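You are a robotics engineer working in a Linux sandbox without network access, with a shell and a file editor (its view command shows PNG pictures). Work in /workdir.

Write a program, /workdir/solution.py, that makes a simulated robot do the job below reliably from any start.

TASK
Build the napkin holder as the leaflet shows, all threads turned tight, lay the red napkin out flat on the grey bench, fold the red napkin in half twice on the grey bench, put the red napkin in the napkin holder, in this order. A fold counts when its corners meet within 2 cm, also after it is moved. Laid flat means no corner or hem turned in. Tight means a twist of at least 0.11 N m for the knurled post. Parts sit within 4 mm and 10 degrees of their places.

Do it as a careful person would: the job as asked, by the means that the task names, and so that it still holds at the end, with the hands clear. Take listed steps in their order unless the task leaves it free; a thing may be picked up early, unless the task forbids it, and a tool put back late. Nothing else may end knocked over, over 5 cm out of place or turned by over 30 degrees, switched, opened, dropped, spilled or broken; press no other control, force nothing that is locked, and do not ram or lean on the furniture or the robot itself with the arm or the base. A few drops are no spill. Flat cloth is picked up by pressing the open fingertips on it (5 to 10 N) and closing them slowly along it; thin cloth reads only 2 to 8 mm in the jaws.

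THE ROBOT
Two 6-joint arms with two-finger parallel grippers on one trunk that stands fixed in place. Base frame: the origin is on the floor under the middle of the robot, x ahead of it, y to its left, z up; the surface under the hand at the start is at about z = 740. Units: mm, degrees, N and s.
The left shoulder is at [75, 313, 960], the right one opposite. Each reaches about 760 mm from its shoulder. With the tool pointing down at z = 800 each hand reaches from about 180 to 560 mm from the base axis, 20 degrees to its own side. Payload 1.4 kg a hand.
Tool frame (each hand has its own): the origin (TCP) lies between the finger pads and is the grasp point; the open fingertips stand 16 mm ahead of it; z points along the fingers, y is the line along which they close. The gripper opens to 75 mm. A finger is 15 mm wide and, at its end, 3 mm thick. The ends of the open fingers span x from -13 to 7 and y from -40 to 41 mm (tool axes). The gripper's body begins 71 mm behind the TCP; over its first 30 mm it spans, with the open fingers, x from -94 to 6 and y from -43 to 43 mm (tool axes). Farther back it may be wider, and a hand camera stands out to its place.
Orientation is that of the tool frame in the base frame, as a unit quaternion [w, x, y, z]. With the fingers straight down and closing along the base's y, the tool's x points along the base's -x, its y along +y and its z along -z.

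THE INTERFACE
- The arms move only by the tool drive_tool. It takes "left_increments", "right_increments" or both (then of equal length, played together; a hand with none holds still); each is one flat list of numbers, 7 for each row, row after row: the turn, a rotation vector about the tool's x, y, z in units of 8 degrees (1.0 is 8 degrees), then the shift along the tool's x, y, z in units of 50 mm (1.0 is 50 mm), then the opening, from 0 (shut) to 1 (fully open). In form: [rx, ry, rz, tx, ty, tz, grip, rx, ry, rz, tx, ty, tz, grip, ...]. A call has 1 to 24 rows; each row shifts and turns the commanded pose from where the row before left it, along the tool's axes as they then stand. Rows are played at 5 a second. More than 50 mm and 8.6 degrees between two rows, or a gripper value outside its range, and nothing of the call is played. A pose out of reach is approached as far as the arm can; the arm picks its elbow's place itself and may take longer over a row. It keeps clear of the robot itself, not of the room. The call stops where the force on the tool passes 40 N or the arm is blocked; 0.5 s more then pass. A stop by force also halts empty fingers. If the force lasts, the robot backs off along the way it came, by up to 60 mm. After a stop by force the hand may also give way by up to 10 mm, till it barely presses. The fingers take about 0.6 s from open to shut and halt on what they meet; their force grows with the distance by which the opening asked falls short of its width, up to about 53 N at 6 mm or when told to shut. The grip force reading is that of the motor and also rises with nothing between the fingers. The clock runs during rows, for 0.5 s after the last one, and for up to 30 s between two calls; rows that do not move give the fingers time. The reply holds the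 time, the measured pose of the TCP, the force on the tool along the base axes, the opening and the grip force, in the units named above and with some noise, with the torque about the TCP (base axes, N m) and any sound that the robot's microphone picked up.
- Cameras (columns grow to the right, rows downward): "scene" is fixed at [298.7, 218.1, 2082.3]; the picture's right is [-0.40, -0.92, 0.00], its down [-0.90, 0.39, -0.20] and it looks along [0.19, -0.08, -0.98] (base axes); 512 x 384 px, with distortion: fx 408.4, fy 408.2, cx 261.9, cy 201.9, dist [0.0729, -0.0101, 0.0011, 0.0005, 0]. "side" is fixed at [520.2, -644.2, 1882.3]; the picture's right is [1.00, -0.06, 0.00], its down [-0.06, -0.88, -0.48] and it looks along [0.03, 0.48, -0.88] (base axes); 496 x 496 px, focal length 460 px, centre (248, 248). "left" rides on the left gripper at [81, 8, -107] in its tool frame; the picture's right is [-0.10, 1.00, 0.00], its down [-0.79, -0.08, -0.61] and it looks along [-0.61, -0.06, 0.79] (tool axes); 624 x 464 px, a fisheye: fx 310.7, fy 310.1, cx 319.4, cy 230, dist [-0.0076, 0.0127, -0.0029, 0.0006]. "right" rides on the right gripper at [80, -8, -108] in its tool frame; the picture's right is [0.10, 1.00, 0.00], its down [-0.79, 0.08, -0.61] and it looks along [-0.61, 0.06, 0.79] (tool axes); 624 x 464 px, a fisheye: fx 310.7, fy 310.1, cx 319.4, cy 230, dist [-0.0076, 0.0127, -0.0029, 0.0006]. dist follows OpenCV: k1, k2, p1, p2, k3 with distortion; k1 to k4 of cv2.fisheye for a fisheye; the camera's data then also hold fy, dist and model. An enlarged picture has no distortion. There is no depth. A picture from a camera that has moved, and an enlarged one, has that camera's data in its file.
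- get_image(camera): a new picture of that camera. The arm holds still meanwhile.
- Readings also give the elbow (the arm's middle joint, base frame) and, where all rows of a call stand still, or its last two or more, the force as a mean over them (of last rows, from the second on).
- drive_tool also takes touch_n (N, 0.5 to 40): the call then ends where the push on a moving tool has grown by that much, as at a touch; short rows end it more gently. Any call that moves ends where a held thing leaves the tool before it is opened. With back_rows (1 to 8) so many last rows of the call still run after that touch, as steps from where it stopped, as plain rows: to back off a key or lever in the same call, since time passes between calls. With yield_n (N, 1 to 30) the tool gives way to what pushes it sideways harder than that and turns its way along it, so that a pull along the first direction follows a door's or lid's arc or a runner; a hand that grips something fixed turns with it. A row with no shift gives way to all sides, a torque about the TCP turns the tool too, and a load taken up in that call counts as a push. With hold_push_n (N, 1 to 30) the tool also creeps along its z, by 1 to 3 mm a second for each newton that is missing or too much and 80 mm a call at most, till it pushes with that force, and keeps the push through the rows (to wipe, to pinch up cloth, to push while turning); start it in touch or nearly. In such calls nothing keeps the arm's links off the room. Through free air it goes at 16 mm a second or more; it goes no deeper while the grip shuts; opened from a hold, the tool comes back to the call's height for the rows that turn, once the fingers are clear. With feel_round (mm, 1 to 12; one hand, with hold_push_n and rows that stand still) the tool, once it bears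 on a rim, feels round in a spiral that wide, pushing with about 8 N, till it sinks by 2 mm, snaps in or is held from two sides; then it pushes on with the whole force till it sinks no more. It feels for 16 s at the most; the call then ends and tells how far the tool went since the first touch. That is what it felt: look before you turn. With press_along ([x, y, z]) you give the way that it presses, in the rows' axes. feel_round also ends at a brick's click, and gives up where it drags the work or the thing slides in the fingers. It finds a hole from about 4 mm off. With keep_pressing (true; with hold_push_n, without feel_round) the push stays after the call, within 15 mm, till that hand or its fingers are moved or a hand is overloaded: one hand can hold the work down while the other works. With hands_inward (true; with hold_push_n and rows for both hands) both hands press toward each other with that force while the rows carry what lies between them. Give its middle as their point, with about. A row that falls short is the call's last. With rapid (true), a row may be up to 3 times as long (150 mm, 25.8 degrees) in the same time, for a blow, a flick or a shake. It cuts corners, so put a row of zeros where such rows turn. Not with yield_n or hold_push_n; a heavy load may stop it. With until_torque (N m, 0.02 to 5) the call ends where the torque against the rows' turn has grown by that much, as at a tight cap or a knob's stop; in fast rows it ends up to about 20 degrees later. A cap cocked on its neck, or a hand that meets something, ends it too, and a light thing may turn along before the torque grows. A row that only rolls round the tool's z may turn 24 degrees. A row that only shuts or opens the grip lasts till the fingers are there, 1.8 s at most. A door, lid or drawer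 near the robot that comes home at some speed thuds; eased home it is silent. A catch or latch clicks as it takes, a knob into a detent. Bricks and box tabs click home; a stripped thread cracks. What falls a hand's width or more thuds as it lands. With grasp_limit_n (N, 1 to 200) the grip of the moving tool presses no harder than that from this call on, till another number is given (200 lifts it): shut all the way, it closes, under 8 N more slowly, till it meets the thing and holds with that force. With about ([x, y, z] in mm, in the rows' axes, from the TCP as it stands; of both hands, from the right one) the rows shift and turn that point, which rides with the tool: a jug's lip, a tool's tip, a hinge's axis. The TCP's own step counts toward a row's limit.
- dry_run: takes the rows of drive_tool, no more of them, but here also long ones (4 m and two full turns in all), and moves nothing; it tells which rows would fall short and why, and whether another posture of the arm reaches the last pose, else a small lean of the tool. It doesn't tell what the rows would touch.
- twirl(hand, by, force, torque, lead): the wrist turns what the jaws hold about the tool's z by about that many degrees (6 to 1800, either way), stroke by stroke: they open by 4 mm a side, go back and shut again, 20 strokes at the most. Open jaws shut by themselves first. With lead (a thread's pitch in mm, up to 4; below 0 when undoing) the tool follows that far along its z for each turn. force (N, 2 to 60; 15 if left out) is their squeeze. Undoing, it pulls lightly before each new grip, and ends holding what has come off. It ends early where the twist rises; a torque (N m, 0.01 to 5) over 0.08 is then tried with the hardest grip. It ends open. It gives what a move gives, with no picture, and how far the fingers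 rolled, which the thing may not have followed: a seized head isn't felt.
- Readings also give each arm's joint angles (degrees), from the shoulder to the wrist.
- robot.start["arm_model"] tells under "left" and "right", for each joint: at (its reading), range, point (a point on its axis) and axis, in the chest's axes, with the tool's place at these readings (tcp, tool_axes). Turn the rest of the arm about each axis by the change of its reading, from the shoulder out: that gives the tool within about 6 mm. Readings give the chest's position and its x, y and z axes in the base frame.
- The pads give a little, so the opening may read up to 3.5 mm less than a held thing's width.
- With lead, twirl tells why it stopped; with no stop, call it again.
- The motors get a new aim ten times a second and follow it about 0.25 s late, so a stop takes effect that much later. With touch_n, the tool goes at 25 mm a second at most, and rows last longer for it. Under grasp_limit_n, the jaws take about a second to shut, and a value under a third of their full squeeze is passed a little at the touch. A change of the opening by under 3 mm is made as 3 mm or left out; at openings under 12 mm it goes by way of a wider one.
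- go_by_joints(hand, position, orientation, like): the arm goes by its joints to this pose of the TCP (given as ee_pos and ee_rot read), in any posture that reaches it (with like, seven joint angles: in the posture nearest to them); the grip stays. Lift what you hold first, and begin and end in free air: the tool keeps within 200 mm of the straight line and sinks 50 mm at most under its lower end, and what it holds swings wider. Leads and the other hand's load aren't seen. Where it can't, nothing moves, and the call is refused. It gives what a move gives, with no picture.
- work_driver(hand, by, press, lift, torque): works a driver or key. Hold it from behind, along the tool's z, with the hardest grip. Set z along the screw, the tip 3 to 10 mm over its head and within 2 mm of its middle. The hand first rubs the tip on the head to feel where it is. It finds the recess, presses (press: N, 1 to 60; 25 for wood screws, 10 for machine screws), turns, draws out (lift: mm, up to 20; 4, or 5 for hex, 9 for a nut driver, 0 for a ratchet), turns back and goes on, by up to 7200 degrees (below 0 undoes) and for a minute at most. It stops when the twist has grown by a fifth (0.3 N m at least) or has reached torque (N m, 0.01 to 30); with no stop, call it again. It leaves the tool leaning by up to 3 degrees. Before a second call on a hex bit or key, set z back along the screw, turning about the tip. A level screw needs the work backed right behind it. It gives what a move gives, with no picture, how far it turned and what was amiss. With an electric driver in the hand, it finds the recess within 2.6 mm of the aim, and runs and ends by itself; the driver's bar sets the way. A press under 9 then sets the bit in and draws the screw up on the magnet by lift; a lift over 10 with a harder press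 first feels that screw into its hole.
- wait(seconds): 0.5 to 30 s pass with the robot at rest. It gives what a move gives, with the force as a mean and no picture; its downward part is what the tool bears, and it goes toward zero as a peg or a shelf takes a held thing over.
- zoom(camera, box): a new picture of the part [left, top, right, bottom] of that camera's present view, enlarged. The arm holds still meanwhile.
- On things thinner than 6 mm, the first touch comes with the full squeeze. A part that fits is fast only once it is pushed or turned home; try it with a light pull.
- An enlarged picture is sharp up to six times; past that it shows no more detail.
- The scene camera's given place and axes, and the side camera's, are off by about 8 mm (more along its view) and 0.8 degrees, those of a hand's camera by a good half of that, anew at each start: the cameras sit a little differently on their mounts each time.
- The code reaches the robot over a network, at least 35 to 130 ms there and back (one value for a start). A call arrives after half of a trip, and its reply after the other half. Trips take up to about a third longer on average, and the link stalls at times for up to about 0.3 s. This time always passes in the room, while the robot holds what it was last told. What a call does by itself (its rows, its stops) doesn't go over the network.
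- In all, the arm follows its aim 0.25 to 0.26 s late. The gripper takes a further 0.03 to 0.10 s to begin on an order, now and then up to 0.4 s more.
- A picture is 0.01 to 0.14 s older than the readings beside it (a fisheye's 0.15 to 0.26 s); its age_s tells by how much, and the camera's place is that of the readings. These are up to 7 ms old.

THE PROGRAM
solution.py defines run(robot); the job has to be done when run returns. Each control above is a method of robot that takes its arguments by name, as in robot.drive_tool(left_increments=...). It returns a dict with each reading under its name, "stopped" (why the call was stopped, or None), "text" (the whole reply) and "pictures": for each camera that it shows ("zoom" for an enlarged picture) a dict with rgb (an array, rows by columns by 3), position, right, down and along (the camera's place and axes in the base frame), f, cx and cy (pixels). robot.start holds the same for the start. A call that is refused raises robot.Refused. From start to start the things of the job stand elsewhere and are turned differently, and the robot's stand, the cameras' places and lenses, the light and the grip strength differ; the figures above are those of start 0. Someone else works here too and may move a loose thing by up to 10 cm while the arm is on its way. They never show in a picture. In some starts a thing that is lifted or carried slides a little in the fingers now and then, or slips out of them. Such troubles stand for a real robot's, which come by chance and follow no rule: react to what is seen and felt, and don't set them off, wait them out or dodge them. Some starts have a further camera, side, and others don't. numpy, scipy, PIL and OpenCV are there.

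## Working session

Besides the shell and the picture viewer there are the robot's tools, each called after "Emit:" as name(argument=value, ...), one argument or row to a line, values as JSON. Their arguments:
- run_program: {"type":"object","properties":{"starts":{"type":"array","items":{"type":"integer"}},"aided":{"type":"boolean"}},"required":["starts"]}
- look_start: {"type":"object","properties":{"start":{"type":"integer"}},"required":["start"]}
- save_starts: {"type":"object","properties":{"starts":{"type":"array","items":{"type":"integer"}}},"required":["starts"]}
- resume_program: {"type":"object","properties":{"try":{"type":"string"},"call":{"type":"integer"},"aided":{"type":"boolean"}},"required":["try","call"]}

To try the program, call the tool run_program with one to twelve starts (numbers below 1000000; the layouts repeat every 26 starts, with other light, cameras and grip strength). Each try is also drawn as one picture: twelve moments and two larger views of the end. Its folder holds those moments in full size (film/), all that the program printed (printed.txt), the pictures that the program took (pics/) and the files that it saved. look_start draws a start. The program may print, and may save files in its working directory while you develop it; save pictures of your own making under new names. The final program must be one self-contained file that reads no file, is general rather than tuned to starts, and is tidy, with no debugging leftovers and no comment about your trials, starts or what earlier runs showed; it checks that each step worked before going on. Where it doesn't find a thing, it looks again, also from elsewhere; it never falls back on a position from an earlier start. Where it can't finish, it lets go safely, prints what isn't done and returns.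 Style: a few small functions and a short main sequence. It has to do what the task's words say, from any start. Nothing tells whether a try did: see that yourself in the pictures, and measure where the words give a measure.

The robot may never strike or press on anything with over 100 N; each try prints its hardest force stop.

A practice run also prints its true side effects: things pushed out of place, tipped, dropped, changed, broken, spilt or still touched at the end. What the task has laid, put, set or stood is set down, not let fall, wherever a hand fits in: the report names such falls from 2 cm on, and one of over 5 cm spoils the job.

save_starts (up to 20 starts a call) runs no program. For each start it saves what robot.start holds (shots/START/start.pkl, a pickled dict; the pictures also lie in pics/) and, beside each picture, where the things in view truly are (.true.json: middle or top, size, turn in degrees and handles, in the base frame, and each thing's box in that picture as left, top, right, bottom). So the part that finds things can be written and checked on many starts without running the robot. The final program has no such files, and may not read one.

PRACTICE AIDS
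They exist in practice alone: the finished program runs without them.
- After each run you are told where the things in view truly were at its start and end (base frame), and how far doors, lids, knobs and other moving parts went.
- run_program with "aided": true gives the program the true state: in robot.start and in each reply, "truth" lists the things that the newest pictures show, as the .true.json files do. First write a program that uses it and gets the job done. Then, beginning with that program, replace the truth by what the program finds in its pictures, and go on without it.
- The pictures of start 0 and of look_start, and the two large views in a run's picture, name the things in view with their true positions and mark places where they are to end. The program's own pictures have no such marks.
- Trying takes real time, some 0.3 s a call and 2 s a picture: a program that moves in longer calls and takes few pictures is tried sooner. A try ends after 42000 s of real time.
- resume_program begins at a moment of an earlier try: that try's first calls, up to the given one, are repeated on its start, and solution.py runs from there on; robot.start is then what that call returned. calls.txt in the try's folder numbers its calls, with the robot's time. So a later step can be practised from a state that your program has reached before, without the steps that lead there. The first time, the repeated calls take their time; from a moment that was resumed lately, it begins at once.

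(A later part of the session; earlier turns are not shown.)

```bash
cd /workdir/dev; cat > rapids.py <<'E'
from util import *
import glob,sys
rows=[]
for d in sorted(glob.glob(f'/workdir/runs/{sys.argv[1]}_start*')):
    run=d.split('/')[-1]; f=open(d+'/calls.pkl','rb'); last=None; i=-1
    while True:
        try: n,a,r=pickle.load(f)
        except EOFError: break
        i+=1
        if a.get('rapid'):
            for h in ('left','right'):
                if h+'_increments' in a:
                    dq=np.array(r[h+'_joint angles'])-last[h+'_joint angles']
                    rows.append((run,i,h,len(a[h+'_increments'])//7,dq,r[h+'_ee_pos'][2],(r['stopped'] or '')[11:50], r['time']-last['time']))
        if 'left_ee_pos' in r: last={k:v for k,v in r.items() if k!='pictures'}
pickle.dump(rows,open('/tmp/rapids.pkl','wb'))
rows.sort(key=lambda r:-abs(r[4][4]))
print(len(rows))
for r in rows[:30]: print(*r)
E
time ../py rapids.py 141
```

```text
756
141_start26 934 left 4 [ -27.4   59.5    0.    27.6 -108.6  -13.2  -26.5] 804.2  1.2999999999999545
141_start39 699 right 4 [ -32.8   50.1    0.    30.  -107.2  -12.2  -35.2] 813.4  1.3999999999999773
141_start26 968 left 4 [ -22.2   60.6    0.    26.3 -106.6  -10.2  -21.7] 801.7  1.3999999999998636
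141_start26 877 left 4 [  -5.1   66.5    0.    23.3 -102.8   -2.1   -5.2] 796.7  1.5
141_start29 1367 left 4 [ -33.3   59.2    0.    28.5 -102.5  -16.   -30.1] 794.7  1.5
141_start26 687 right 4 [-35.2  48.7   0.   25.3 -99.6 -10.5 -42.3] 795.6  1.400000000000091
141_start31 1548 left 4 [-29.3  64.9   0.   12.3 -98.2 -12.4 -34.4] 800.2  1.400000000000091
141_start35 1552 right 4 [-42.6  49.4   0.   35.5 -98.2 -13.1 -42.2] 809.3  1.400000000000091
141_start28 1479 left 4 [-17.2  56.9   0.   27.1 -97.8  -5.2 -17. ] 810.2  1.5
141_start29 1458 right 4 [-34.1  56.    0.   24.1 -96.8 -16.7 -32.1] 798.7  1.3999999999996362
141_start37 1167 left 4 [-42.4  56.5   0.   12.4 -95.4 -13.9 -58.4] 816.4  1.5
141_start37 904 left 4 [-43.4  63.3   0.    8.7 -94.9 -15.9 -56.6] 803.9  1.5
141_start26 877 right 4 [-30.8  43.3   0.   25.1 -93.5  -9.7 -36.3] 816.3  1.5
141_start28 1305 left 4 [-12.9  56.4   0.   24.  -92.9  -3.3 -12.9] 816.2  1.400000000000091
141_start28 836 right 4 [-33.3  41.    0.   32.4 -92.4  -8.1 -35.1] 811.0  1.400000000000091
141_start35 558 left 4 [-35.3  49.1   0.   29.5 -92.   -9.9 -35.8] 803.7  1.3999999999999773
141_start30 1633 left 4 [-19.4  54.4   0.   23.1 -89.9  -5.2 -19.6] 800.5  1.300000000000182
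141_start37 783 left 4 [-39.3  60.    0.    7.2 -87.9 -10.  -52.5] 806.7  1.3999999999998636
141_start30 1273 left 4 [-35.7  58.7   0.   10.2 -86.9 -11.3 -46. ] 809.6  1.3999999999998636
141_start37 598 right 4 [-27.6  58.7   0.    8.  -86.6  -7.9 -33.8] 808.6  1.3999999999999773
141_start39 1476 left 4 [-36.9  57.4   0.   10.5 -86.6 -12.8 -47. ] 798.4  1.400000000000091
141_start35 1552 left 4 [-29.9  60.2   0.   24.7 -85.8  -7.5 -30.7] 797.9  1.400000000000091
141_start35 525 left 4 [-34.5  47.8   0.   29.  -84.8  -9.5 -34.4] 802.7  1.400000000000091
141_start39 1001 left 4 [-22.1  53.3   0.   21.2 -84.8  -6.4 -22.1] 793.6  1.5
141_start42 1169 right 4 [-30.9  57.5   0.    8.6 -84.7  -8.2 -40.1] 795.3  1.5
141_start42 1133 right 4 [-21.7  55.1   0.   15.5 -84.4  -9.3 -20.7] 795.0  1.400000000000091
141_start31 607 right 4 [-26.   44.6   0.   21.5 -82.1  -5.3 -27.6] 795.4  1.3999999999999773
141_start42 685 right 4 [-13.2  56.    0.   16.3 -81.9  -3.1 -13.5] 792.0  1.5
141_start31 1623 left 4 [-19.8  59.3   0.    9.3 -81.   -5.2 -21.6] 804.0  1.400000000000091
141_start35 1518 left 4 [-32.9  48.3   0.   25.6 -81.   -8.3 -33.3] 801.2  1.5
real	0m2.675s
user	0m1.377s
sys	0m1.438s
```

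```bash
cd /workdir/dev; ../py - <<'E' 2>&1 | grep -v "^time\|^left_\|^right_\|^r$\|^ri$\|^     \|^1[0-9][0-9][0-9] "
from hard import *
for run,n in (('141_start32',1297),('141_start33',1067),('141_start26',934)):
    room,C=show(run,n,0); rig=room.rig
    for h in rig.hands:
        h.update(C[n-1][2]); T=h.read.copy()
        for row in np.reshape(C[n][1][h.name+'_increments'],(-1,7)):
            T=T@pose(row[3:6]*50,Rotation.from_rotvec(row[:3]*8,degrees=True).as_matrix())
            print(h.name,carry(h.true(T),FINGERTIPS),inverse(h.side,T))
    print(C[n][2]['time']-C[n-1][2]['time'], C[n][2]['text'][-700:].replace('\n',' | '))
E
```

```text
holder [ 367.82 -396.07  740.  ] -173.15678029032432 board [403.94 334.18 740.  ]
left [ 383.7   145.33 1063.93] [ 35.    19.06  60.29  84.96 101.45 -28.72]
left [476.88 146.74 977.17] [ 29.15  42.93  43.66  82.52 102.84 -34.07]
left [532.59 149.66 866.23] [ 26.67  57.69  42.93  69.14 104.8  -36.51]
left [547.96 152.2  786.02] [ 25.87  69.08  39.16  63.55 105.24 -37.28]
right [ 379.73 -163.79 1012.45] [ 23.1   19.1   70.79  84.02 103.36  52.1 ]
right [ 456.26 -166.    910.06] [ 19.53  34.2   72.18  66.78 104.72  47.93]
right [ 491.63 -169.91  790.07] [ 18.42  41.45  89.07  35.49 106.59  46.1 ]
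right [ 492.76 -173.17  707.95] [ 18.34  49.49  96.99  16.53 107.4   45.65]
1.599999999999909 -160.0, 768.7] | right_ee_rot: [0.224, 0.254, 0.941, -0.004] | right_wrist_force: [2.1, 1.6, -0.2] | right_moment: [0.12, -0.05, 0.05] | right_grip_width: 1.6 | right_grasp_force: 18.9 | right_joint angles: [18.6, 43.5, 0.0, 95.5, 19.1, 104.4, 46.1] | right_elbow: [250.9, -235.0, 1151.1] | left joints allow a turn about the tool's z of: [80.0, -160.0] | right joints allow a turn about the tool's z of: [70.0, -170.0] | chest position: [-0.1, 0.2, 960.1] | chest axes: [[1.0, 0.0, 0.0], [0.0, 1.0, 0.0], [0.0, 0.0, 1.0]] | stops so far: 1, the hardest at 132 N | stopped in row 4 (right hand): the force on the tool passed its limit at 132 N (the readings are from after the stop); the commanded pose is now the measured one
holder [ 360.66 -288.72  740.  ] -0.4403005852700839 board [429.73 412.92 740.  ]
left [ 347.16  270.59 1033.08] [ 4.9  -7.53 96.66 77.85 98.61 92.15]
left [428.4  272.65 935.  ] [ 3.5  17.45 90.35 68.   98.81 90.91]
left [469.38 275.58 817.69] [ 2.83 32.6  95.76 47.33 99.11 90.18]
left [474.32 277.81 736.08] [  2.53  40.71 103.95  27.97  99.21  89.78]
right [ 336.2   -72.43 1058.22] [ 48.03  15.05  67.11  80.75 105.02 -11.48]
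right [433.24 -74.26 975.92] [ 40.21  39.42  50.81  80.3  108.45 -17.58]
right [493.87 -77.03 867.65] [ 36.66  59.11  41.41  73.59 111.62 -20.22]
right [512.87 -79.16 788.2 ] [ 35.69  66.83  45.04  61.98 113.02 -21.06]
1.7999999999999545 , -60.7, 801.9] | right_ee_rot: [0.095, -0.461, 0.868, -0.159] | right_wrist_force: [1.7, 2.3, 0.1] | right_moment: [0.16, -0.01, -0.02] | right_grip_width: 1.6 | right_grasp_force: 59.8 | right_joint angles: [36.7, 63.4, 0.0, 51.2, 57.1, 109.7, -20.7] | right_elbow: [265.0, -146.9, 1078.0] | left joints allow a turn about the tool's z of: [210.0, -20.0] | right joints allow a turn about the tool's z of: [140.0, -100.0] | chest position: [0.1, 0.2, 960.0] | chest axes: [[1.0, 0.0, 0.0], [0.0, 1.0, 0.0], [0.0, 0.0, 1.0]] | stops so far: 1, the hardest at 82 N | stopped in row 4 (left hand): the force on the tool passed its limit at 82 N (the readings are from after the stop); the commanded pose is now the measured one
holder [ 442.68 -293.5   740.  ] 5.410273659002275 board [489.06 429.27 740.  ]
934 drive_tool {'left_increments': 4, 'right_increments': 4, 'rapid': True} None
935 drive_tool {'left_increments': 3, 'right_increments': 3} None
left [ 365.64  215.1  1069.99] [ 24.03 -14.7   99.84  59.01 105.24  18.31]
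left [460.48 213.55 985.62] [ 18.4   -2.07 111.29  29.05 103.12  12.76]
left [518.18 211.78 876.26] [ 16.75  14.24 124.26  -7.44 103.45  10.16]
left [535.11 210.59 796.51] [ 16.53  29.93 128.09 -30.   103.83   9.39]
right [ 361.94  -56.05 1072.78] [ 46.84  11.82  69.58  79.86  92.93 -72.08]
right [458.37 -53.61 989.72] [ 38.66  35.58  54.01  80.19  93.86 -80.06]
right [518.19 -50.57 881.12] [ 35.82  46.9   60.74  61.27  96.97 -83.29]
right [536.51 -48.39 801.6 ] [ 35.39  52.89  69.31  44.18  98.59 -84.02]
1.2999999999999545 left_moment: [0.03, 0.14, 0.03] | left_grip_width: 2.9 | left_grasp_force: 13.5 | left_joint angles: [15.5, 29.6, 0.0, 128.4, -29.9, 102.4, 8.4] | left_elbow: [204.9, 260.0, 1189.9] | right_ee_pos: [523.2, -56.1, 801.5] | right_ee_rot: [-0.077, 0.851, -0.507, 0.113] | right_wrist_force: [1.3, 0.5, 1.1] | right_moment: [0.0, 0.15, 0.04] | right_grip_width: 1.8 | right_grasp_force: 4.2 | right_joint angles: [35.1, 53.8, 0.0, 70.3, 42.5, 98.1, -84.3] | right_elbow: [251.0, -166.0, 1116.0] | left joints allow a turn about the tool's z of: [130.0, -110.0] | right joints allow a turn about the tool's z of: [210.0, -30.0] | chest position: [0.0, -0.0, 960.0] | chest axes: [[1.0, 0.0, 0.0001], [0.0, 1.0, 0.0], [-0.0001, 0.0, 1.0]]
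```

```bash
cd /workdir/dev; ../py - <<'E' 2>&1
from hard import *
for run,n in (('141_start32',1297),('141_start33',1067)):
    C=calls(run)
    for i in range(n-8,n):
        nm,a,r=C[i]
        if 'left_ee_pos' not in r: continue
        extra=[l for l in r['text'].split('\n') if not re.match(r'(time|left_|right_|chest|left joints allow|right joints allow|stops so)',l)]
        print(i,nm,{k:(len(v)//7 if isinstance(v,list) else v) for k,v in a.items()},r['left_ee_pos'],r['right_ee_pos'],r['left_joint angles'],r['right_joint angles'],extra)
E
```

```text
1289 wait {'seconds': 0.7} [239.2, -176.5, 759.7] [542.1, -195.1, 753.4] [61.3, 69.0, 0.0, 49.7, 62.3, 80.1, 87.0] [11.0, 56.3, 0.0, 73.4, 36.5, 76.0, -43.1] []
1290 drive_tool {'left_increments': 23, 'right_increments': 23} [270.2, 133.2, 1146.9] [280.7, -158.9, 1114.4] [48.6, -6.4, 0.0, 73.3, 85.3, 102.2, -16.5] [32.7, -12.8, 0.0, 86.1, 82.4, 103.5, 63.9] []
1291 drive_tool {'left_increments': 1, 'right_increments': 1} [270.1, 138.0, 1147.2] [280.3, -163.1, 1114.8] [48.2, -7.0, 0.0, 73.9, 85.4, 102.6, -17.0] [32.2, -13.5, 0.0, 86.4, 82.4, 103.8, 63.4] []
1292 drive_tool {'left_increments': 1, 'right_increments': 1} [271.2, 142.3, 1146.9] [279.3, -167.9, 1115.4] [47.8, -7.5, 0.0, 74.5, 85.3, 102.9, -17.6] [31.4, -14.2, 0.0, 86.9, 82.4, 103.7, 62.4] []
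1293 drive_tool {'left_increments': 1, 'right_increments': 1} [270.8, 143.3, 1146.7] [281.8, -168.9, 1116.9] [47.5, -8.1, 0.0, 75.1, 84.9, 102.7, -17.9] [30.7, -12.6, 0.0, 84.9, 83.7, 103.2, 61.4] []
1294 drive_tool {'left_increments': 1, 'right_increments': 1} [271.1, 141.1, 1125.6] [278.3, -168.0, 1092.8] [47.0, -6.7, 0.0, 78.3, 84.4, 101.4, -17.8] [31.3, -10.8, 0.0, 88.1, 84.0, 103.3, 62.0] []
1295 wait {'seconds': 1.0} [271.4, 141.5, 1125.5] [278.2, -168.0, 1092.6] [46.9, -6.7, 0.0, 78.3, 84.4, 101.4, -17.9] [31.3, -10.7, 0.0, 88.1, 84.0, 103.3, 61.9] []
1296 drive_tool {'left_increments': 2, 'right_increments': 2} [273.4, 141.3, 1106.3] [273.8, -168.2, 1073.5] [46.1, -4.5, 0.0, 80.2, 84.6, 100.4, -17.9] [31.7, -11.1, 0.0, 92.7, 82.3, 103.3, 62.1] []
1059 drive_tool {'left_increments': 2, 'right_increments': 2} [542.5, 238.8, 754.5] [210.7, 203.9, 761.0] [6.4, 60.8, 0.0, 64.0, 44.8, 89.8, 8.2] [62.9, 74.4, 0.0, 41.5, 64.4, 71.3, 86.3] ["right hand out of reach, approached as far as the arm can: row 1 (row 1: the arm would meet the robot's body; short by 10.0 mm and 1.0 degrees)"]
1060 drive_tool {'left_increments': 23, 'right_increments': 23} [235.6, 246.4, 1131.2] [216.4, -67.7, 1136.4] [10.6, -39.4, 0.0, 101.6, 84.0, 97.8, 98.0] [62.0, -6.8, 0.0, 76.2, 80.4, 100.1, 0.6] []
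1061 drive_tool {'left_increments': 1, 'right_increments': 1} [235.5, 252.4, 1130.8] [216.3, -72.5, 1135.8] [9.0, -39.5, 0.0, 101.6, 84.1, 98.2, 96.1] [61.7, -7.6, 0.0, 77.1, 80.4, 100.4, 0.3] []
1062 drive_tool {'left_increments': 1, 'right_increments': 1} [235.7, 255.4, 1129.8] [215.6, -77.8, 1137.3] [9.1, -39.4, 0.0, 101.5, 84.2, 99.3, 95.6] [61.7, -8.8, 0.0, 78.0, 80.4, 101.1, 0.1] []
1063 drive_tool {'left_increments': 1, 'right_increments': 1} [235.3, 256.3, 1130.0] [214.9, -78.1, 1137.7] [8.7, -39.5, 0.0, 101.5, 84.1, 99.2, 95.0] [61.9, -8.9, 0.0, 78.0, 80.4, 101.2, 0.0] []
1064 drive_tool {'left_increments': 1, 'right_increments': 1} [232.3, 256.5, 1111.6] [215.9, -78.4, 1115.5] [8.4, -38.7, 0.0, 104.1, 85.1, 98.8, 95.2] [61.4, -7.2, 0.0, 80.9, 80.4, 100.8, 0.2] []
1065 wait {'seconds': 1.0} [232.5, 256.7, 1111.3] [215.9, -78.5, 1115.5] [8.3, -38.7, 0.0, 104.1, 85.1, 98.7, 95.1] [61.5, -7.2, 0.0, 80.9, 80.4, 100.8, 0.2] []
1066 drive_tool {'left_increments': 2, 'right_increments': 2} [230.5, 256.7, 1089.5] [218.6, -77.2, 1095.6] [8.5, -39.1, 0.0, 108.6, 84.0, 98.9, 95.5] [60.8, -6.9, 0.0, 85.1, 77.9, 100.2, -0.1] []
```

```bash
cd /workdir/dev; cat > sync.py <<'E'
# replay commands: compare hypotheses of what the robot does to the commanded pose when a call falls short or stops
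from util import *
import re,sys,glob
def step(T,row): return T@pose(row[3:6]*50,Rotation.from_rotvec(row[:3]*8,degrees=True).as_matrix())
def light(run):
    f=open(f'/workdir/runs/{run}/calls.pkl','rb'); out=[]
    while True:
        try: n,a,r=pickle.load(f)
        except EOFError: return out
        r.pop('pictures',0); out.append((n,a,r))
def extra(r): return [l for l in r['text'].split('\n') if not re.match(r'(time|left_|right_|chest|left joints allow|right joints allow|stops so|heard)',l)]
if __name__=='__main__':
    run,a0,a1=sys.argv[1],int(sys.argv[2]),int(sys.argv[3]); C=light(run); cmd={h:readpose(C[0][2],h) for h in('left','right')}
    for i,(n,a,r) in enumerate(C[:a1]):
        if n!='drive_tool': continue
        hs=[h for h in cmd if h+'_increments' in a]
        for h in hs:
            for row in np.reshape(a[h+'_increments'],(-1,7)): cmd[h]=step(cmd[h],row)
        if i>=a0: print(i,{h[0]:len(a[h+'_increments'])//7 for h in hs},[np.round(apart(cmd[h],readpose(r,h)),1) for h in cmd],[e[:130] for e in extra(r)])
        if r['stopped'] or 'hand out of reach' in r['text']:
            for h in hs: cmd[h]=readpose(r,h)
E
../py sync.py 141_start32 1250 1301; ../py sync.py 141_start33 1055 1071
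```

```text
1250 {'l': 5, 'r': 5} [array([68.2,  8.4]), array([67.6,  9.1])] ["left hand out of reach, approached as far as the arm can: row 3 (row 3: the arm would meet the robot's body; short by 12.0 mm and "]
1251 {'l': 9, 'r': 9} [array([67.5,  8.4]), array([66.1,  8.8])] ["left hand out of reach, approached as far as the arm can: row 1 (row 1: the arm would meet the robot's body; short by 35.0 mm and "]
1252 {'l': 6, 'r': 6} [array([67.6,  8.4]), array([62.1,  8. ])] ["left hand out of reach, approached as far as the arm can: row 1 (row 1: the arm would meet the robot's body; short by 35.0 mm and "]
1253 {'l': 1, 'r': 1} [array([5. , 0.5]), array([5. , 1.2])] ["left hand out of reach, approached as far as the arm can: row 1 (row 1: the arm would meet the robot's body; short by 5.0 mm and 0"]
1262 {'l': 4} [array([7.6, 1.1]), array([0.2, 0. ])] []
1263 {'l': 1} [array([6.2, 0.9]), array([0.2, 0. ])] []
1264 {'l': 1} [array([11. ,  1.8]), array([0.2, 0. ])] ["left hand out of reach, approached as far as the arm can: row 1 (row 1: the arm would meet the robot's body; short by 4.0 mm and 1"]
1265 {'l': 1} [array([4.9, 0.9]), array([0.2, 0. ])] ["left hand out of reach, approached as far as the arm can: row 1 (row 1: the arm would meet the robot's body; short by 5.0 mm and 1"]
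1266 {'l': 1} [array([4.8, 0.9]), array([0.2, 0. ])] ["left hand out of reach, approached as far as the arm can: row 1 (row 1: the arm would meet the robot's body; short by 5.0 mm and 1"]
1267 {'l': 1} [array([4.8, 0.9]), array([0.2, 0. ])] ["left hand out of reach, approached as far as the arm can: row 1 (row 1: the arm would meet the robot's body; short by 5.0 mm and 1"]
1268 {'l': 5} [array([73. ,  9.2]), array([0.2, 0. ])] ["left hand out of reach, approached as far as the arm can: row 1 (row 1: the arm would meet the robot's body; short by 6.0 mm and 0"]
1269 {'l': 9} [array([72.2,  8.8]), array([0.2, 0. ])] ["left hand out of reach, approached as far as the arm can: row 1 (row 1: the arm would meet the robot's body; short by 37.0 mm and "]
1270 {'l': 6} [array([72.6,  8.8]), array([0.2, 0. ])] ["left hand out of reach, approached as far as the arm can: row 1 (row 1: the arm would meet the robot's body; short by 36.0 mm and "]
1271 {'l': 1} [array([7. , 1.3]), array([0.3, 0.2])] ["left hand out of reach, approached as far as the arm can: row 1 (row 1: the arm would meet the robot's body; short by 6.0 mm and 0"]
1272 {'l': 4} [array([6.2, 1. ]), array([0.2, 0.2])] []
1273 {'l': 1} [array([5.4, 1. ]), array([0.2, 0.2])] []
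1274 {'l': 1} [array([7.6, 1.2]), array([0.3, 0.2])] []
1275 {'l': 1} [array([9.1, 1.4]), array([0.3, 0.2])] []
1276 {'l': 1} [array([10.5,  1.4]), array([0.3, 0.2])] []
1277 {'l': 1} [array([12.1,  1.4]), array([0.3, 0.2])] []
1278 {'l': 5} [array([58.9,  8.1]), array([0.3, 0.2])] ["left hand out of reach, approached as far as the arm can: row 2 (row 2: the arm would meet the robot's body; short by 10.0 mm and "]
1279 {'l': 9} [array([58.6,  8.1]), array([0.3, 0.2])] ["left hand out of reach, approached as far as the arm can: row 1 (row 1: the arm would meet the robot's body; short by 30.0 mm and "]
1280 {'l': 6} [array([58.8,  8.1]), array([0.3, 0.2])] ["left hand out of reach, approached as far as the arm can: row 1 (row 1: the arm would meet the robot's body; short by 29.0 mm and "]
1281 {'l': 1} [array([6. , 0.5]), array([0.4, 0.2])] []
1290 {'l': 23, 'r': 23} [array([14. ,  4.4]), array([46.1, 12.5])] []
1291 {'l': 1, 'r': 1} [array([14.9,  4.2]), array([45.9, 12.4])] []
1292 {'l': 1, 'r': 1} [array([16.7,  4.3]), array([45.2, 12.4])] []
1293 {'l': 1, 'r': 1} [array([21.2,  3.9]), array([47. , 11.5])] []
1294 {'l': 1, 'r': 1} [array([17.5,  3.1]), array([42.8, 11.6])] []
1296 {'l': 2, 'r': 2} [array([16.7,  2.5]), array([40. , 11.5])] []
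1297 {'l': 4, 'r': 4} [array([26.1,  2.8]), array([50. ,  8.1])] ['stopped in row 4 (right hand): the force on the tool passed its limit at 132 N (the readings are from after the stop); the command']
1298 {'l': 4, 'r': 4} [array([13.6,  1.8]), array([10.3,  1.8])] []
1299 {'l': 7, 'r': 7} [array([4.1, 0.8]), array([13.,  2.])] []
1300 {'l': 2, 'r': 2} [array([4.2, 0.8]), array([13.6,  2.1])] []
1055 {'l': 1, 'r': 1} [array([7.5, 0.6]), array([16.5,  2. ])] []
1056 {'l': 5, 'r': 5} [array([62.8,  7.2]), array([89.4, 11. ])] ["right hand out of reach, approached as far as the arm can: row 2 (row 2: the arm would meet the robot's body; short by 15.0 mm and"]
1057 {'l': 9, 'r': 9} [array([58.2,  6.9]), array([89.3, 11.3])] ["right hand out of reach, approached as far as the arm can: row 1 (row 1: the arm would meet the robot's body; short by 47.0 mm and"]
1058 {'l': 6, 'r': 6} [array([56.1,  6.6]), array([89.6, 11.3])] ["right hand out of reach, approached as far as the arm can: row 1 (row 1: the arm would meet the robot's body; short by 44.0 mm and"]
1059 {'l': 2, 'r': 2} [array([4.6, 0.9]), array([21. ,  2.3])] ["right hand out of reach, approached as far as the arm can: row 1 (row 1: the arm would meet the robot's body; short by 10.0 mm and"]
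1060 {'l': 23, 'r': 23} [array([31.3,  8.5]), array([22.8,  2.6])] []
1061 {'l': 1, 'r': 1} [array([31.2,  8.8]), array([23.9,  2.6])] []
1062 {'l': 1, 'r': 1} [array([32.7,  9. ]), array([23.5,  2.3])] []
1063 {'l': 1, 'r': 1} [array([32.5,  9.1]), array([24.4,  2.3])] []
1064 {'l': 1, 'r': 1} [array([25.6,  8.3]), array([21.8,  2.5])] []
1066 {'l': 2, 'r': 2} [array([25.5,  8.6]), array([21.6,  2.2])] []
1067 {'l': 4, 'r': 4} [array([47.2,  5.9]), array([26.3,  3.2])] ['stopped in row 4 (left hand): the force on the tool passed its limit at 82 N (the readings are from after the stop); the commanded']
1068 {'l': 3, 'r': 3} [array([10.3,  1.8]), array([12.1,  1.9])] []
1069 {'l': 7, 'r': 7} [array([7.7, 1.2]), array([6.6, 1.2])] []
1070 {'l': 2, 'r': 2} [array([7.9, 1.3]), array([6.5, 1.3])] []
```

```bash
cd /workdir/dev; ../py - <<'E' 2>&1 | cut -c1-250
from sync import *
import collections
cnt=collections.Counter()
for d in sorted(glob.glob('/workdir/runs/141_start*')):
    run=d.split('/')[-1]; C=light(run); ev=[]
    for i,(n,a,r) in enumerate(C):
        if 'out of reach' in r.get('text',''):
            e=[x for x in extra(r) if 'out of reach' in x]
            cnt[re.sub(r'[\d.]+','N',' / '.join(e)).replace('left','H').replace('right','H')]+=1
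            ev.append(f"{i}{'B' if len([k for k in a if 'incr' in k])==2 else ''}")
    print(run,' '.join(ev))
for k,v in cnt.most_common(): print(v,k)
E
```

```text
141_start26 444 445 446 541 542
141_start27 582 583 584 585 586 587 588 589 590 591 592 593 594 595 596 597 598 599 600 601 602 603 604 605 606 607 608 609 610 611 612 613 614 615 616 617 618 619 620
141_start28 635 636 637 638 639 640 641 644
141_start29 
141_start30 
141_start31 
141_start32 1250B 1251B 1252B 1253B 1264 1265 1266 1267 1268 1269 1270 1271 1278 1279 1280 1446B 1447B 1448B 1449B 1452 1454 1455 1456 1457 1458 1459 1460 1463 1465 1466 1467 1468 1469 1470 1471 1472B
141_start33 574 579 580 581 582 583 584 585 586 587 1056B 1057B 1058B 1059B 1381B 1382B 1383B 1384B 1890B 1891B 1892B 1893B 1900 1901 1902 1910 1911 1912 1916B
141_start35 
141_start37 
141_start39 
141_start42 
61 H hand out of reach, approached as far as the arm can: row N (row N: the arm would meet the other arm; short by N mm and N degrees)
53 H hand out of reach, approached as far as the arm can: row N (row N: the arm would meet the robot's body; short by N mm and N degrees)
3 H hand out of reach, approached as far as the arm can: row N (row N: joint N at its end (N is at the shoulder); short by N mm and N degrees)
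```

```bash
cd /workdir/dev; ../py - <<'E' 2>&1 | cut -c1-250
from sync import *
def replay(C,S,O,checks):
    cmd={h:readpose(C[0][2],h) for h in('left','right')}; out=[]
    for i,(n,a,r) in enumerate(C[:max(checks)+1]):
        if n!='drive_tool': continue
        hs=[h for h in cmd if h+'_increments' in a]
        m=re.search(r'(\w+) hand out of reach.*?\(row (\d+):.*?short by ([\d.]+) mm and ([\d.]+)',r['text'])
        for h in hs:
            rows=np.reshape(a[h+'_increments'],(-1,7)); mode='all' if not m else S if m[1]==h else O
            if r['stopped'] or mode=='meas': cmd[h]=readpose(r,h); continue
            if m:
                k=int(m[2]); L=norm(np.reshape(a[m[1]+'_increments'],(-1,7))[k-1,3:6])*50; fr=np.clip(1-float(m[3])/max(L,1e-3),0,1)
                rows={'all':rows,'k':rows[:k],'k-1':rows[:k-1],'part':np.r_[rows[:k-1],rows[k-1:k]*fr]}[mode]
            for row in rows: cmd[h]=step(cmd[h],row)
        if i in checks: out.append([np.round(apart(cmd[h],readpose(r,h)),0).astype(int).tolist() for h in cmd])
    return out
for run,checks in (('141_start32',[1272,1290,1473]),('141_start33',[1060,1917])):
    C=light(run)
    for S,O in (('meas','meas'),('part','part'),('meas','k'),('part','k'),('meas','part'),('meas','k-1'),('meas','all')): print(run,S,O,replay(C,S,O,checks))
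C=light('141_start32')
for i in range(1248,1256):
    n,a,r=C[i]; print(i,n,r.get('left_ee_pos'),r.get('left_wrist_force'),r.get('right_ee_pos'),r.get('right_wrist_force'),r.get('right_grip_width'),r.get('time'))
E
```

```text
141_start32 meas meas [[[6, 1], [0, 0]], [[14, 4], [46, 13]], [[8, 1], [4, 1]]]
141_start32 part part [[[26, 4], [27, 3]], [[4, 1], [33, 10]], [[39, 14], [22, 1]]]
141_start32 meas k [[[6, 1], [103, 12]], [[14, 4], [4, 1]], [[8, 1], [14, 3]]]
141_start32 part k [[[26, 4], [103, 12]], [[4, 1], [4, 1]], [[4, 1], [3, 2]]]
141_start32 meas part [[[6, 1], [27, 3]], [[14, 4], [33, 10]], [[8, 1], [18, 3]]]
141_start32 meas k-1 [[[6, 1], [19, 2]], [[14, 4], [36, 11]], [[8, 1], [27, 3]]]
141_start32 meas all [[[6, 1], [196, 25]], [[14, 4], [44, 13]], [[8, 1], [184, 65]]]
141_start33 meas meas [[[31, 9], [23, 3]], [[13, 3], [16, 4]]]
141_start33 part part [[[33, 8], [5, 0]], [[17, 4], [38, 8]]]
141_start33 meas k [[[7, 1], [23, 3]], [[13, 3], [15, 4]]]
141_start33 part k [[[7, 1], [5, 0]], [[17, 4], [15, 4]]]
141_start33 meas part [[[33, 8], [23, 3]], [[13, 3], [38, 8]]]
141_start33 meas k-1 [[[35, 9], [23, 3]], [[13, 3], [42, 9]]]
141_start33 meas all [[[33, 12], [23, 3]], [[13, 3], [43, 12]]]
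1248 drive_tool [246.2, -175.6, 763.1] [-4.8, 8.7, 2.3] [542.2, -200.7, 762.7] [-3.5, -0.7, 1.5] 42.4 1442.4
1249 drive_tool [242.7, -176.6, 762.3] [2.4, -3.9, 0.0] [544.1, -199.0, 759.8] [8.5, 0.8, 0.7] 42.5 1443.2
1250 drive_tool [242.9, -175.5, 759.2] [1.7, -2.3, 8.2] [543.4, -198.8, 757.1] [0.0, -0.8, 11.3] 42.4 1444.4
1251 drive_tool [242.5, -174.8, 759.0] [-1.2, 2.7, 6.6] [542.5, -198.7, 755.4] [-1.3, -1.3, 19.2] 37.3 1445.9
1252 drive_tool [242.6, -174.8, 759.0] [-0.1, 2.3, 6.2] [540.0, -199.4, 752.8] [1.3, -2.7, 26.3] 37.3 1446.7
1253 drive_tool [242.6, -175.2, 759.0] [5.2, -5.7, 5.7] [542.4, -195.1, 753.7] [-4.1, -1.9, 26.7] 2.2 1447.9
1254 wait [242.7, -175.0, 758.6] [-0.3, 1.0, 7.4] [542.3, -195.1, 753.6] [-3.7, -1.2, 27.7] 2.2 1449.2
1255 wait [242.7, -175.0, 758.6] [0.0, 0.9, 6.1] [542.3, -195.1, 753.6] [-4.6, -1.8, 27.8] 2.2 1450.4
```

```bash
cd /workdir/dev; ../py - <<'E' 2>&1 | cut -c1-250
from sync import *
for run in ('141_start26','141_start27','141_start28','141_start32','141_start33'):
    C=light(run); k0=max(int(x) for x in re.findall(r'call (\d+)\]',open(f'/workdir/runs/{run}/log.txt').read())); room=ck(run,k0); H={h.name:h for h in room.rig.hands}
    cmd={h:readpose(C[0][2],h) for h in('left','right')}; prev=-9
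    for i,(n,a,r) in enumerate(C):
        if n!='drive_tool': continue
        hs=[h for h in cmd if h+'_increments' in a]
        m=re.search(r'(\w+) hand out of reach.*?\(row (\d+):(.*?)short by ([\d.]+) mm and ([\d.]+)',r['text'])
        for h in hs:
            rows=np.reshape(a[h+'_increments'],(-1,7))
            if r['stopped']: cmd[h]=readpose(r,h); continue
            if m:
                k=int(m[2]); L=norm(rows[k-1,3:6])*50; fr=np.clip(1-float(m[4])/max(L,1e-3),0,1) if h==m[1] else 1
                rows=np.r_[rows[:k-1],rows[k-1:k]*fr]
            for row in rows: cmd[h]=step(cmd[h],row)
        if m and i>prev+3:
            h=H[m[1]]; o=room.rig.other(h); w=r[h.name+'_grip_width']; T=h.true(cmd[h.name]); U=o.true(cmd[o.name])
            g=[np.concatenate([*map(place_balls, arm_frames(x.side, x.joints(t))[1:], GUARDS)]) for x,t in ((h,T),(o,U))]
            mb=[place_balls(cmd[x.name],hand_balls(r[x.name+'_grip_width'])) for x in (h,o)]
            print(run,i,m[1],m[3][-22:],'trunk %.1f'%trunk_gap(h,np.array([T]),hand_balls(w))[0],'guards %.1f'%ball_gap(*g),'motor balls %.1f'%ball_gap(*mb),'true %.1f'%ball_gap(arm_balls(h,T,w),arm_balls(o,U,5)),at(T),T[:3,2])
        if m: prev=i
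E
```

```text
141_start26 444 right d meet the other arm;  trunk 92.0 guards -9.7 motor balls 51.7 true 53.9 [ 312.87 -304.08  864.81] [ 0.03 -0.5  -0.86]
141_start26 541 right d meet the other arm;  trunk 102.5 guards -3.7 motor balls 48.0 true 55.2 [ 306.82 -307.08  855.73] [ 0.01 -0.44 -0.9 ]
141_start27 582 left d meet the other arm;  trunk 157.8 guards 9.4 motor balls 32.8 true 29.1 [401.39 133.58 872.44] [ 0.52  0.24 -0.82]
141_start28 635 right d meet the other arm;  trunk 286.0 guards 7.6 motor balls -28.4 true 8.5 [ 512.34 -294.8   724.61] [-0.08 -0.34 -0.94]
141_start32 1250 left eet the robot's body;  trunk -19.6 guards 91.2 motor balls 133.3 true 23.9 [ 228.17 -153.23  732.55] [-0.14 -0.04 -0.99]
141_start32 1264 left eet the robot's body;  trunk -19.1 guards 78.4 motor balls 120.1 true 10.8 [ 226.72 -154.06  736.18] [-0.13 -0.07 -0.99]
141_start32 1278 left eet the robot's body;  trunk -18.9 guards 75.5 motor balls 121.2 true 1.5 [ 221.45 -152.49  734.86] [-0.18 -0.02 -0.98]
141_start32 1446 right eet the robot's body;  trunk -13.0 guards 77.4 motor balls 86.2 true 10.3 [205.02 138.36 751.99] [-0.14  0.05 -0.99]
141_start33 574 right d meet the other arm;  trunk 264.1 guards 43.7 motor balls 56.6 true 20.7 [ 488.47 -291.8   806.29] [ 0.11 -0.26 -0.96]
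141_start33 579 right d meet the other arm;  trunk 263.9 guards 43.6 motor balls 56.6 true 20.5 [ 488.15 -291.79  805.84] [ 0.11 -0.26 -0.96]
141_start33 1056 right eet the robot's body;  trunk -16.3 guards 61.7 motor balls 88.6 true 28.9 [200.65 196.95 740.45] [-0.31  0.12 -0.94]
141_start33 1381 right eet the robot's body;  trunk -18.6 guards 133.5 motor balls 164.5 true 158.1 [204.58 -80.53 745.06] [-0.16 -0.07 -0.99]
141_start33 1890 left eet the robot's body;  trunk -20.1 guards 79.0 motor balls 100.8 true 29.8 [217.03 -60.01 737.82] [-0.15 -0.03 -0.99]
141_start33 1900 left eet the robot's body;  trunk -20.2 guards 90.7 motor balls 82.6 true 26.3 [222.31 -67.5  738.36] [-0.11 -0.08 -0.99]
141_start33 1910 left eet the robot's body;  trunk -19.8 guards 83.6 motor balls 87.7 true 15.1 [217.67 -54.36 738.62] [-0.16  0.02 -0.99]
141_start33 1916 left  is at the shoulder);  trunk 105.1 guards 140.9 motor balls 137.6 true 145.7 [ 208.64  244.96 1155.1 ] [ 0.82 -0.04 -0.57]
```

```bash
cd /workdir; sed -n 330,660p src/f_assemble.py
```

```text
    for tool in tools[np.argsort(-merits)[:60:15]]:
        with contextlib.suppress(Mishap):
            return travel(room, left, tool, JAW_SPAN)


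def sight_seat(room, part):
    """Correct the pose of a part that is held at its seat; returns the seat's pose as seen with it."""
    (left, hand), kind = room.rig.hands, part.kind
    view, side = hand.picture(), left.picture()
    part.pose = swung(part, view) if kind is RAIL else part.pose
    middle = pose(part.middle, hand.pose)
    place, lookout = Unknown(middle, (3, 0.5, 3), (3, 3, 3)), Unknown(side.tool, 8, 1.5)
    body = [place, inv(middle) @ part.pose]
    holder, above = sight_holder(room, view, [(body, kind.solids)])
    beside = Sight(side, [lookout, left.mount], [holder], HOLDER, above.screens + own_hand(side, [lookout]))
    sights, own = [], []
    for whole in [above] + [beside] * (fit([beside], [lookout], NEAR_SEARCH) > 0.55):
        near = room.rig.zoom(whole.view, np.r_[outskirts(part, 6), carry(room.holder @ part.seat, box((-20, 20), (-20, 20), (0,)))], 104)
        sights += [whole, Sight(near, whole.camera, [holder], HOLDER[:2] + (RIMS if kind is RAIL else HOLDER[2:] + STUDS), whole.screens)]
        own.append(Sight(near, whole.camera, body, kind.solids, own_hand(view, above.camera) + own_hand(whole.view, whole.camera) + [([holder], HOLDER[1:])]))
    fit(sights + own, [holder, place, lookout], (30, 20, 14, 10, 7, 5, 3, 2))
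    trace(sights[1::2] + own, f"seat {np.round([s.matched() / max(20, s.expected) for s in sights + own], 2)}")
    if sum(s.matched() for s in own) > 0.5 * max(20, sum(s.expected for s in own)):
        hand.grasp = inv(hand.pose) @ resolve(body)
    part.pose = hand.pose @ hand.grasp
    seat = min(holder.value @ part.seat @ kind.turns, key=lambda seat: apart(seat, part.pose)[1])
    print("   seen", untwist(inv(seat) @ part.pose), truth_at(room, part, seat))
    return seat


def held_well(hand):
    """Whether the part sits in the fingers about as one of the grips for seating it has it."""
    kind = hand.part.kind
    return hand.grip < kind.last and np.all(np.array(apart(inv(hand.grasp), kind.grips[hand.grip])) < (16, 18))


def over_seat(room, part):
    """Bring the held part close over its seat; returns the seat's pose as the hand sees it."""
    hand, kind = room.rig.right, part.kind
    tools = room.holder @ part.seat @ kind.turns @ inv(hand.grasp)
    slack = seat_margins(room, part, inv(hand.grasp)[None])[:, 0]
    if kind is POST:
        first = strokes(hand, room.holder @ part.seat)[1]
        liking = -np.array([apart(tool, first)[1] for tool in tools]) / 10
    else:
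        liking = unit(at(room.holder) - at(room.holder @ part.seat)) @ -tools[:, :3, 0].T
    seat = room.holder @ part.seat @ kind.turns[np.argmax(np.minimum(slack, 6) + liking)]
    aloft = np.array([moved(seat @ inv(hand.grasp), height * Z) for height in (64, 55, 46)])
    travel(room, hand, aloft[np.argmax(np.minimum(hand.slack(aloft), 1))])
    require(check_grasp(room, hand), f"a {kind.name} has shifted in the right hand")
    watch(room, part, seat)
    for height in (kind.mouth + 18, kind.mouth + 6):
        seat = hover(room, part, seat, height)
    return seat


def hover(room, part, seat, height):
    """Hold a part at a height over its seat, and look at both."""
    hand = room.rig.right
    require(hand.width > 1 and held_well(hand), f"a {part.kind.name} has shifted in the right hand")
    hand.go(moved(seat @ inv(hand.grasp), height * Z), 15)
    hand.settle(moved(seat @ inv(hand.grasp), height * Z))
    return sight_seat(room, part)


def probes(kind):
    """Changes to a seat's pose at which to try a part, in turn."""
    ring = [pose(radius * turn(Z, a)[:3, 0]) for radius in (1.8, 3.5) for a in range(0, 360, 60)]
    turned = [shift(y=end) @ turn(Z, angle) @ shift(y=-end) for angle in (1, -1) for end in (SOCKET_Y, -SOCKET_Y)]
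    along = [shift(y=y) for y in (3, -3, 6, -6)]
    return [np.eye(4)] * 2 + {POST: ring, RAIL: turned + along[:2] + ring[:6], PLATE: along + ring[:6]}[kind]


def push_in(room, part, seat, depth):
    """Lower the held part into its seat, trying round about till its foot gets down to `depth`; returns the aim that holds it there."""
    hand, kind = room.rig.right, part.kind
    tries, heights = probes(kind), {}
    for fresh in range(len(tries)):
        limit = np.clip(max(heights.values(), default=0) - 6, depth, depth + 3 * (kind is not RAIL))
        number = min(heights, key=heights.get) if depth <= min(heights.values(), default=limit) < limit else fresh
        above = moved(seat @ tries[number] @ inv(hand.grasp), (kind.mouth + 2.5) * Z)
        hand.go(above)
        hand.settle(above, 0.5)
        down = moved(hand.aim, -(kind.mouth + 1) * Z)
        hand.follow(hand.line(down, 4) + [hand.pushing(down, -3 * Z, at(hand.grasp))] * 2)
        heights[number] = part.pose[2, 3] - seat[2, 3] + FLEX * max(0, hand.force[2])
        print("   push", kind.name, number, untwist(inv(seat) @ part.pose), hand.force, round(heights[number], 1), truth_of(room, part))
        centred = moved(down, (at(seat @ tries[number]) - at(part.pose)) * [0.7, 0.7, 0])
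        if "snap" in room.rig.heard or (heights[number] < limit and (kind is POST or stands_in(room, part))):
            return centred
        hand.go(moved(down, (kind.mouth + 7) * Z))
        if kind is RAIL or heights[number] < limit or fresh % 3 == 0:
            seat = hover(room, part, seat, kind.mouth + 6)
    hand.go(moved(above, 40 * Z))
    raise Mishap(f"a {kind.name} does not go into its seat")


def stands_in(room, part):
    """Whether the foot of the held part is seen in its seat, and not beside it."""
    seat = sight_seat(room, part)
    ends = box((0,), np.array((-0.5, 0.5)) * np.ptp(part.kind.points[:, 1]), (0,))
    off = carry(inv(seat) @ part.pose, ends) - ends
    print("   stands", off.ravel())
    return norm(off[:, :2]).max() < 6


def strokes(hand, seat):
    """The longest run of poses in which the hand can roll round the head of a post on its seat."""
    rolls = np.array([seat @ shift(z=54) @ DOWN @ turn(Z, a) for a in np.arange(0, 720, 7.5)])
    good = (hand.slack(rolls) > 2) & (np.abs(hand.joints(rolls)[:, 5]) < 100)
    runs = [list(run) for ok, run in itertools.groupby(range(len(rolls)), good.__getitem__) if ok]
    return rolls[max(runs, key=len, default=[])[:24]]


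def screw_on(room, part, seat):
    """Turn a post down its stud till the jaws slip round its head; their squeeze limits the torque."""
    hand, head = room.rig.right, part.kind.widths[0]
    down = push_in(room, part, seat, 7.5)
    stroke = strokes(hand, seat)
    hand.go(down)
    park(room, room.rig.left)
    hand.part, turned, tight = None, 0, False
    while not tight and turned < 2400:
        now = np.argmin([apart(hand.aim, t)[1] for t in stroke])
        if turned == 0 and now < len(stroke) - 4 and apart(hand.aim, stroke[now])[1] < 10:
            hand.follow(stroke[now:])
            turned, now = 7.5 * (len(stroke) - now), len(stroke) - 1
        hand.jaws(head + 11)
        hand.follow([*stroke[now::-3], stroke[0]], rapid=True) if apart(hand.aim, stroke[now])[1] < 10 else travel(room, hand, stroke[0])
        hand.settle(stroke[0], 1.0, 3)
        if hand.jaws(0, grasp_limit_n=SCREW_SQUEEZE if turned < 1200 else 200) < head - 5:
            raise Mishap("a post came off its stud")
        hand.follow([stroke[1], stroke[2], stroke[2]])
        lag = hand.joints(hand.aim)[5] - hand.joints(hand.pose)[5]
        tight = (room.rig.reply["right_moment"][2] + JOINT_STIFFNESS[5] * (lag - 0.5)) / 2 > TIGHT
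        print("   stroke", turned, round(lag, 2), room.rig.reply["right_moment"][2], untwist(inv(stroke[2]) @ hand.pose)[:3])
        hand.follow([stroke[3]] * 2) if tight else hand.follow(stroke[3:], until_torque=0.2)
        turned += apart(stroke[0], hand.pose)[1]
    release(room, hand)
    if not tight:
        raise Failed("a post does not get tight")
    return True


def click_in(room, part, seat):
    """Press a rail down, rocking it a little, till it snaps in."""
    hand = room.rig.right
    down = push_in(room, part, seat, 6.0)
    for force in range(8, 61, 6):
        slid = at(part.pose) - at(seat) + FLEX * hand.force[2] * Z
        if "snap" in room.rig.heard or hand.force[2] > 32 or slid[2] < -8 or norm(slid[:2]) > 12:
            break
        rocking = [moved(down, 2.5 * turn(Z, a)[:3, 0]) for a in (0, 90, 180, 270)] + [down] * 2
        hand.follow([hand.pushing(p, -force * Z, at(hand.grasp)) for p in rocking])
        print("   press", force, untwist(inv(seat) @ part.pose), hand.force, room.rig.heard)
    if "snap" not in room.rig.heard:
        hand.follow(hand.line(down, 20) + hand.line(moved(down, 50 * Z), 10, down))
        raise Mishap("a rail does not snap in")
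    hand.go(moved(down, -2 * Z), 20)
    release(room, hand)
    return True


def slot_in(room, part, seat):
    """Stand the name plate in its slot; tells whether it is seen to sit right once the fingers are open."""
    hand, middle = room.rig.right, part.kind.middle
    hand.go(push_in(room, part, seat, 6.0))
    hand.jaws(hand.width + 10)
    off = inv(sight_seat(room, part)) @ part.pose
    release(room, hand, 0)
    return norm(carry(off, middle) - middle) < 4 and abs(off[2, 1]) < np.sin(np.radians(5))


# ---------------------------------------------------------------- building the holder

LANE = 435.0


def workable(room, holder, spare):
    """Whether the right hand reaches all the empty seats of the holder at this pose, with some mm to spare."""
    hand = room.rig.right
    holder = moved(holder, spare * unit((at(holder) - shoulder(hand.side)) * [1, 1, 0]))
    for part in room.parts:
        if part.kind is POST and not part.fast:
            if len(strokes(hand, holder @ part.seat)) < 8:
                return False
        elif not part.fast:
            tools = ((holder @ part.seat @ part.kind.turns)[:, None] @ part.kind.grips[:part.kind.last]).reshape(-1, 4, 4)
            good = (np.minimum(hand.slack(tools), hand.slack(moved(tools, 45 * Z))) > 3) & (tools[:, 2, 2] < -0.7)
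            if not np.any(good & (trunk_gap(hand, tools, hand_balls(16)) > 5)):
                return False
    return True


def lane(room, holder):
    """The width of bench that is left for the napkin between the holder and the board."""
    return carry(inv(room.bench) @ room.board, BOARD[0].points)[:, 1].min() - carry(inv(room.bench) @ holder, HOLDER[0].points)[:, 1].max()


def roomy(room, holder):
    """From 0 to 3, how well a pose of the holder suits the building, and leaves room for the napkin."""
    return workable(room, holder, 22) * (1 + np.digitize(lane(room, holder), (LANE - 20, LANE + 20)))


def dragged(holder, socket, by):
    """Where the holder ends when one of its sockets is dragged a little way."""
    point, lever = carry(holder, socket), holder[:3, :3] @ socket
    swing = np.degrees(np.cross(lever, by)[2] / (lever[:2] @ lever[:2] + 170 ** 2))
    return pose(point + by) @ turn(Z, swing) @ pose(-point) @ holder


def stands_free(room, holder):
    """Whether the holder at this pose is on the bench, and has come too near to nothing."""
    rims = [carry(place, box(*[np.linspace(-HOLDER_HALF, HOLDER_HALF, 7)] * 2, (8,))) for place in (holder, room.holder)]
    things = [(block, -10) for block in room.heap] + [(block, 5) for block in [*room.clutter, Block(room.board, (*BOARD_HALF, 99))]]
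    return within(rims[0], room.bench, BENCH_SIZE / 2 + 25).all() and all(
        block.distance(rims[0]).min() > min(least, block.distance(rims[1]).min()) for block, least in things)


def socket_grips(room, socket):
    """The free grips on a socket, in the holder's frame and the best first. A rail has to stand between the fingers."""
    hand, tools = room.rig.right, room.holder @ pose(socket) @ attitudes((0, 15, 30)) @ shift(z=-16)
    tools = tools[np.minimum(hand.slack(tools), hand.slack(backed(tools, LOOK_BACK))) > 4]
    grips = inv(room.holder) @ (tools[room.clearance(hand, tools, 32, other=False) > 1] if len(tools) else tools)
    if any(part.fast and part.kind is RAIL for part in room.parts):
        grips = grips[np.abs(grips[:, 0, 1]) > 0.99]
    return grips[np.argsort(10 * grips[:, 2, 2] - grips[:, :3, 0] @ unit(socket))]


def plan_drag(room, rating):
    """The shortest of the drags that bring the holder to a best rated pose: a socket grip, and the holder's poses on the way."""
    hand, best = room.rig.right, (0, None, None)
    drags = [(socket, grips, turn(Z, way)[:3, 0], [room.holder]) for socket in box((-SOCKET_X, SOCKET_X), (-SOCKET_Y, SOCKET_Y), (HOLDER_TOP + 4,))
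             for grips in [socket_grips(room, socket)] if len(grips) for way in range(0, 360, 20)]
    for socket, grips, way, path in sorted(drags, key=lambda drag: drag[2][0]) * 22:
        holder = dragged(path[-1], socket, 15 * way)
        if best[0] < 3 and stands_free(room, holder):
            path.append(holder)
            tools = np.array(path)[:, None] @ grips
            good = np.minimum(hand.slack(tools[::-3]).min(0), hand.slack(backed(tools[-1], 75))) > 4
            if good.any():
                best = max(best, (rating(room, holder), grips[good.argmax()], np.array(path)), key=lambda drag: drag[0])
    require(best[0], "the holder cannot be brought within reach")
    return best[1:]


def drag_holder(room, rating=roomy):
    """Pull the holder along by one of its sockets; returns whether the hand got a hold of that."""
    hand = room.rig.right
    grip, path = plan_drag(room, rating)
    print("   drag", at(grip), at(path[0]), heading(path[0, :3, 0]), at(path[-1]), heading(path[-1, :3, 0]))
    travel(room, hand, backed(room.holder @ grip, LOOK_BACK), 50)
    run_in(hand, sight_holder(room, hand.picture())[0].value @ grip, 32)
    held = 11 < hand.jaws(0) < 20
    if held:
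        for goal in [*path[1:], path[-1]] @ inv(path[0]) @ hand.pose:
            hand.go(hand.corrected(goal, 0.9, 70), 12)
        place_holder(room, hand.pose @ inv(grip))
        hand.go(hand.pose)
    release(room, hand, 16)
    hand.go(backed(hand.aim, 30), opening=50)
    print("   dragged", held, at(room.holder), heading(room.holder[:3, 0]))
    sight_holder(room, hand.picture(), reaches=WIDE_SEARCH)
    print("   sighted", at(room.holder), heading(room.holder[:3, 0]))
    return held


def fit_step(room, part):
    """Take the next step with a part, from whichever hand has it."""
    left, right = room.rig.hands
    if not workable(room, room.holder, -4 if right.part or left.part else 4):
        if right.part:
            put_down(room, right)
        drag_holder(room)
    elif not left.part and not right.part:
        pick_up(room, first_to_take(room, part))
    elif part not in (left.part, right.part):
        put_down(room, left if left.part else right)
    elif left.part:
        pass_on(room, part)
    elif not held_well(right):
        put_down(room, right)
    else:
        room.rig.heard = ""
        part.fast = {POST: screw_on, RAIL: click_in, PLATE: slot_in}[part.kind](room, part, over_seat(room, part))
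        place_holder(room, room.holder)
    return part.fast


def find_again(room, part):
    """Look anew at the bench and at the part; a held one that gives trouble is laid down, to be taken afresh."""
    relocate(room)
    for hand in room.rig.hands:
        if hand.part and check_grasp(room, hand) and room.mishaps % 3:
            return
        if hand.part:
            return put_down(room, hand)
    search(room, part)


def persist(room, what, step, recover, most=10):
    """Take steps till one has a result, and return that; after a mishap, recover first."""
    room.mishaps, amiss = 0, False
    for _ in range(3 * most):
        try:
            if amiss:
                recover()
            amiss = False
            result = step()
            if result:
                return result
        except Mishap as mishap:
            print(f"Trying again: {mishap}.")
            room.mishaps, amiss = room.mishaps + 1, True
        if room.mishaps > most:
            break
        checkpoint(room, what)
    raise Failed(f"I could not {what}")


def build_holder(room):
    """Fit the parts in the leaflet's order."""
    list_parts(room)
    for part in room.parts[:2]:
        persist(room, "find both posts", lambda: search(room, part) or True, lambda: relocate(room), 3)
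    if lane(room, room.holder) < LANE:
        persist(room, "make room", lambda: drag_holder(room), lambda: relocate(room))
    for part in room.parts:
        persist(room, f"fit a {part.kind.name}", lambda: fit_step(room, part), lambda: find_again(room, part))
```

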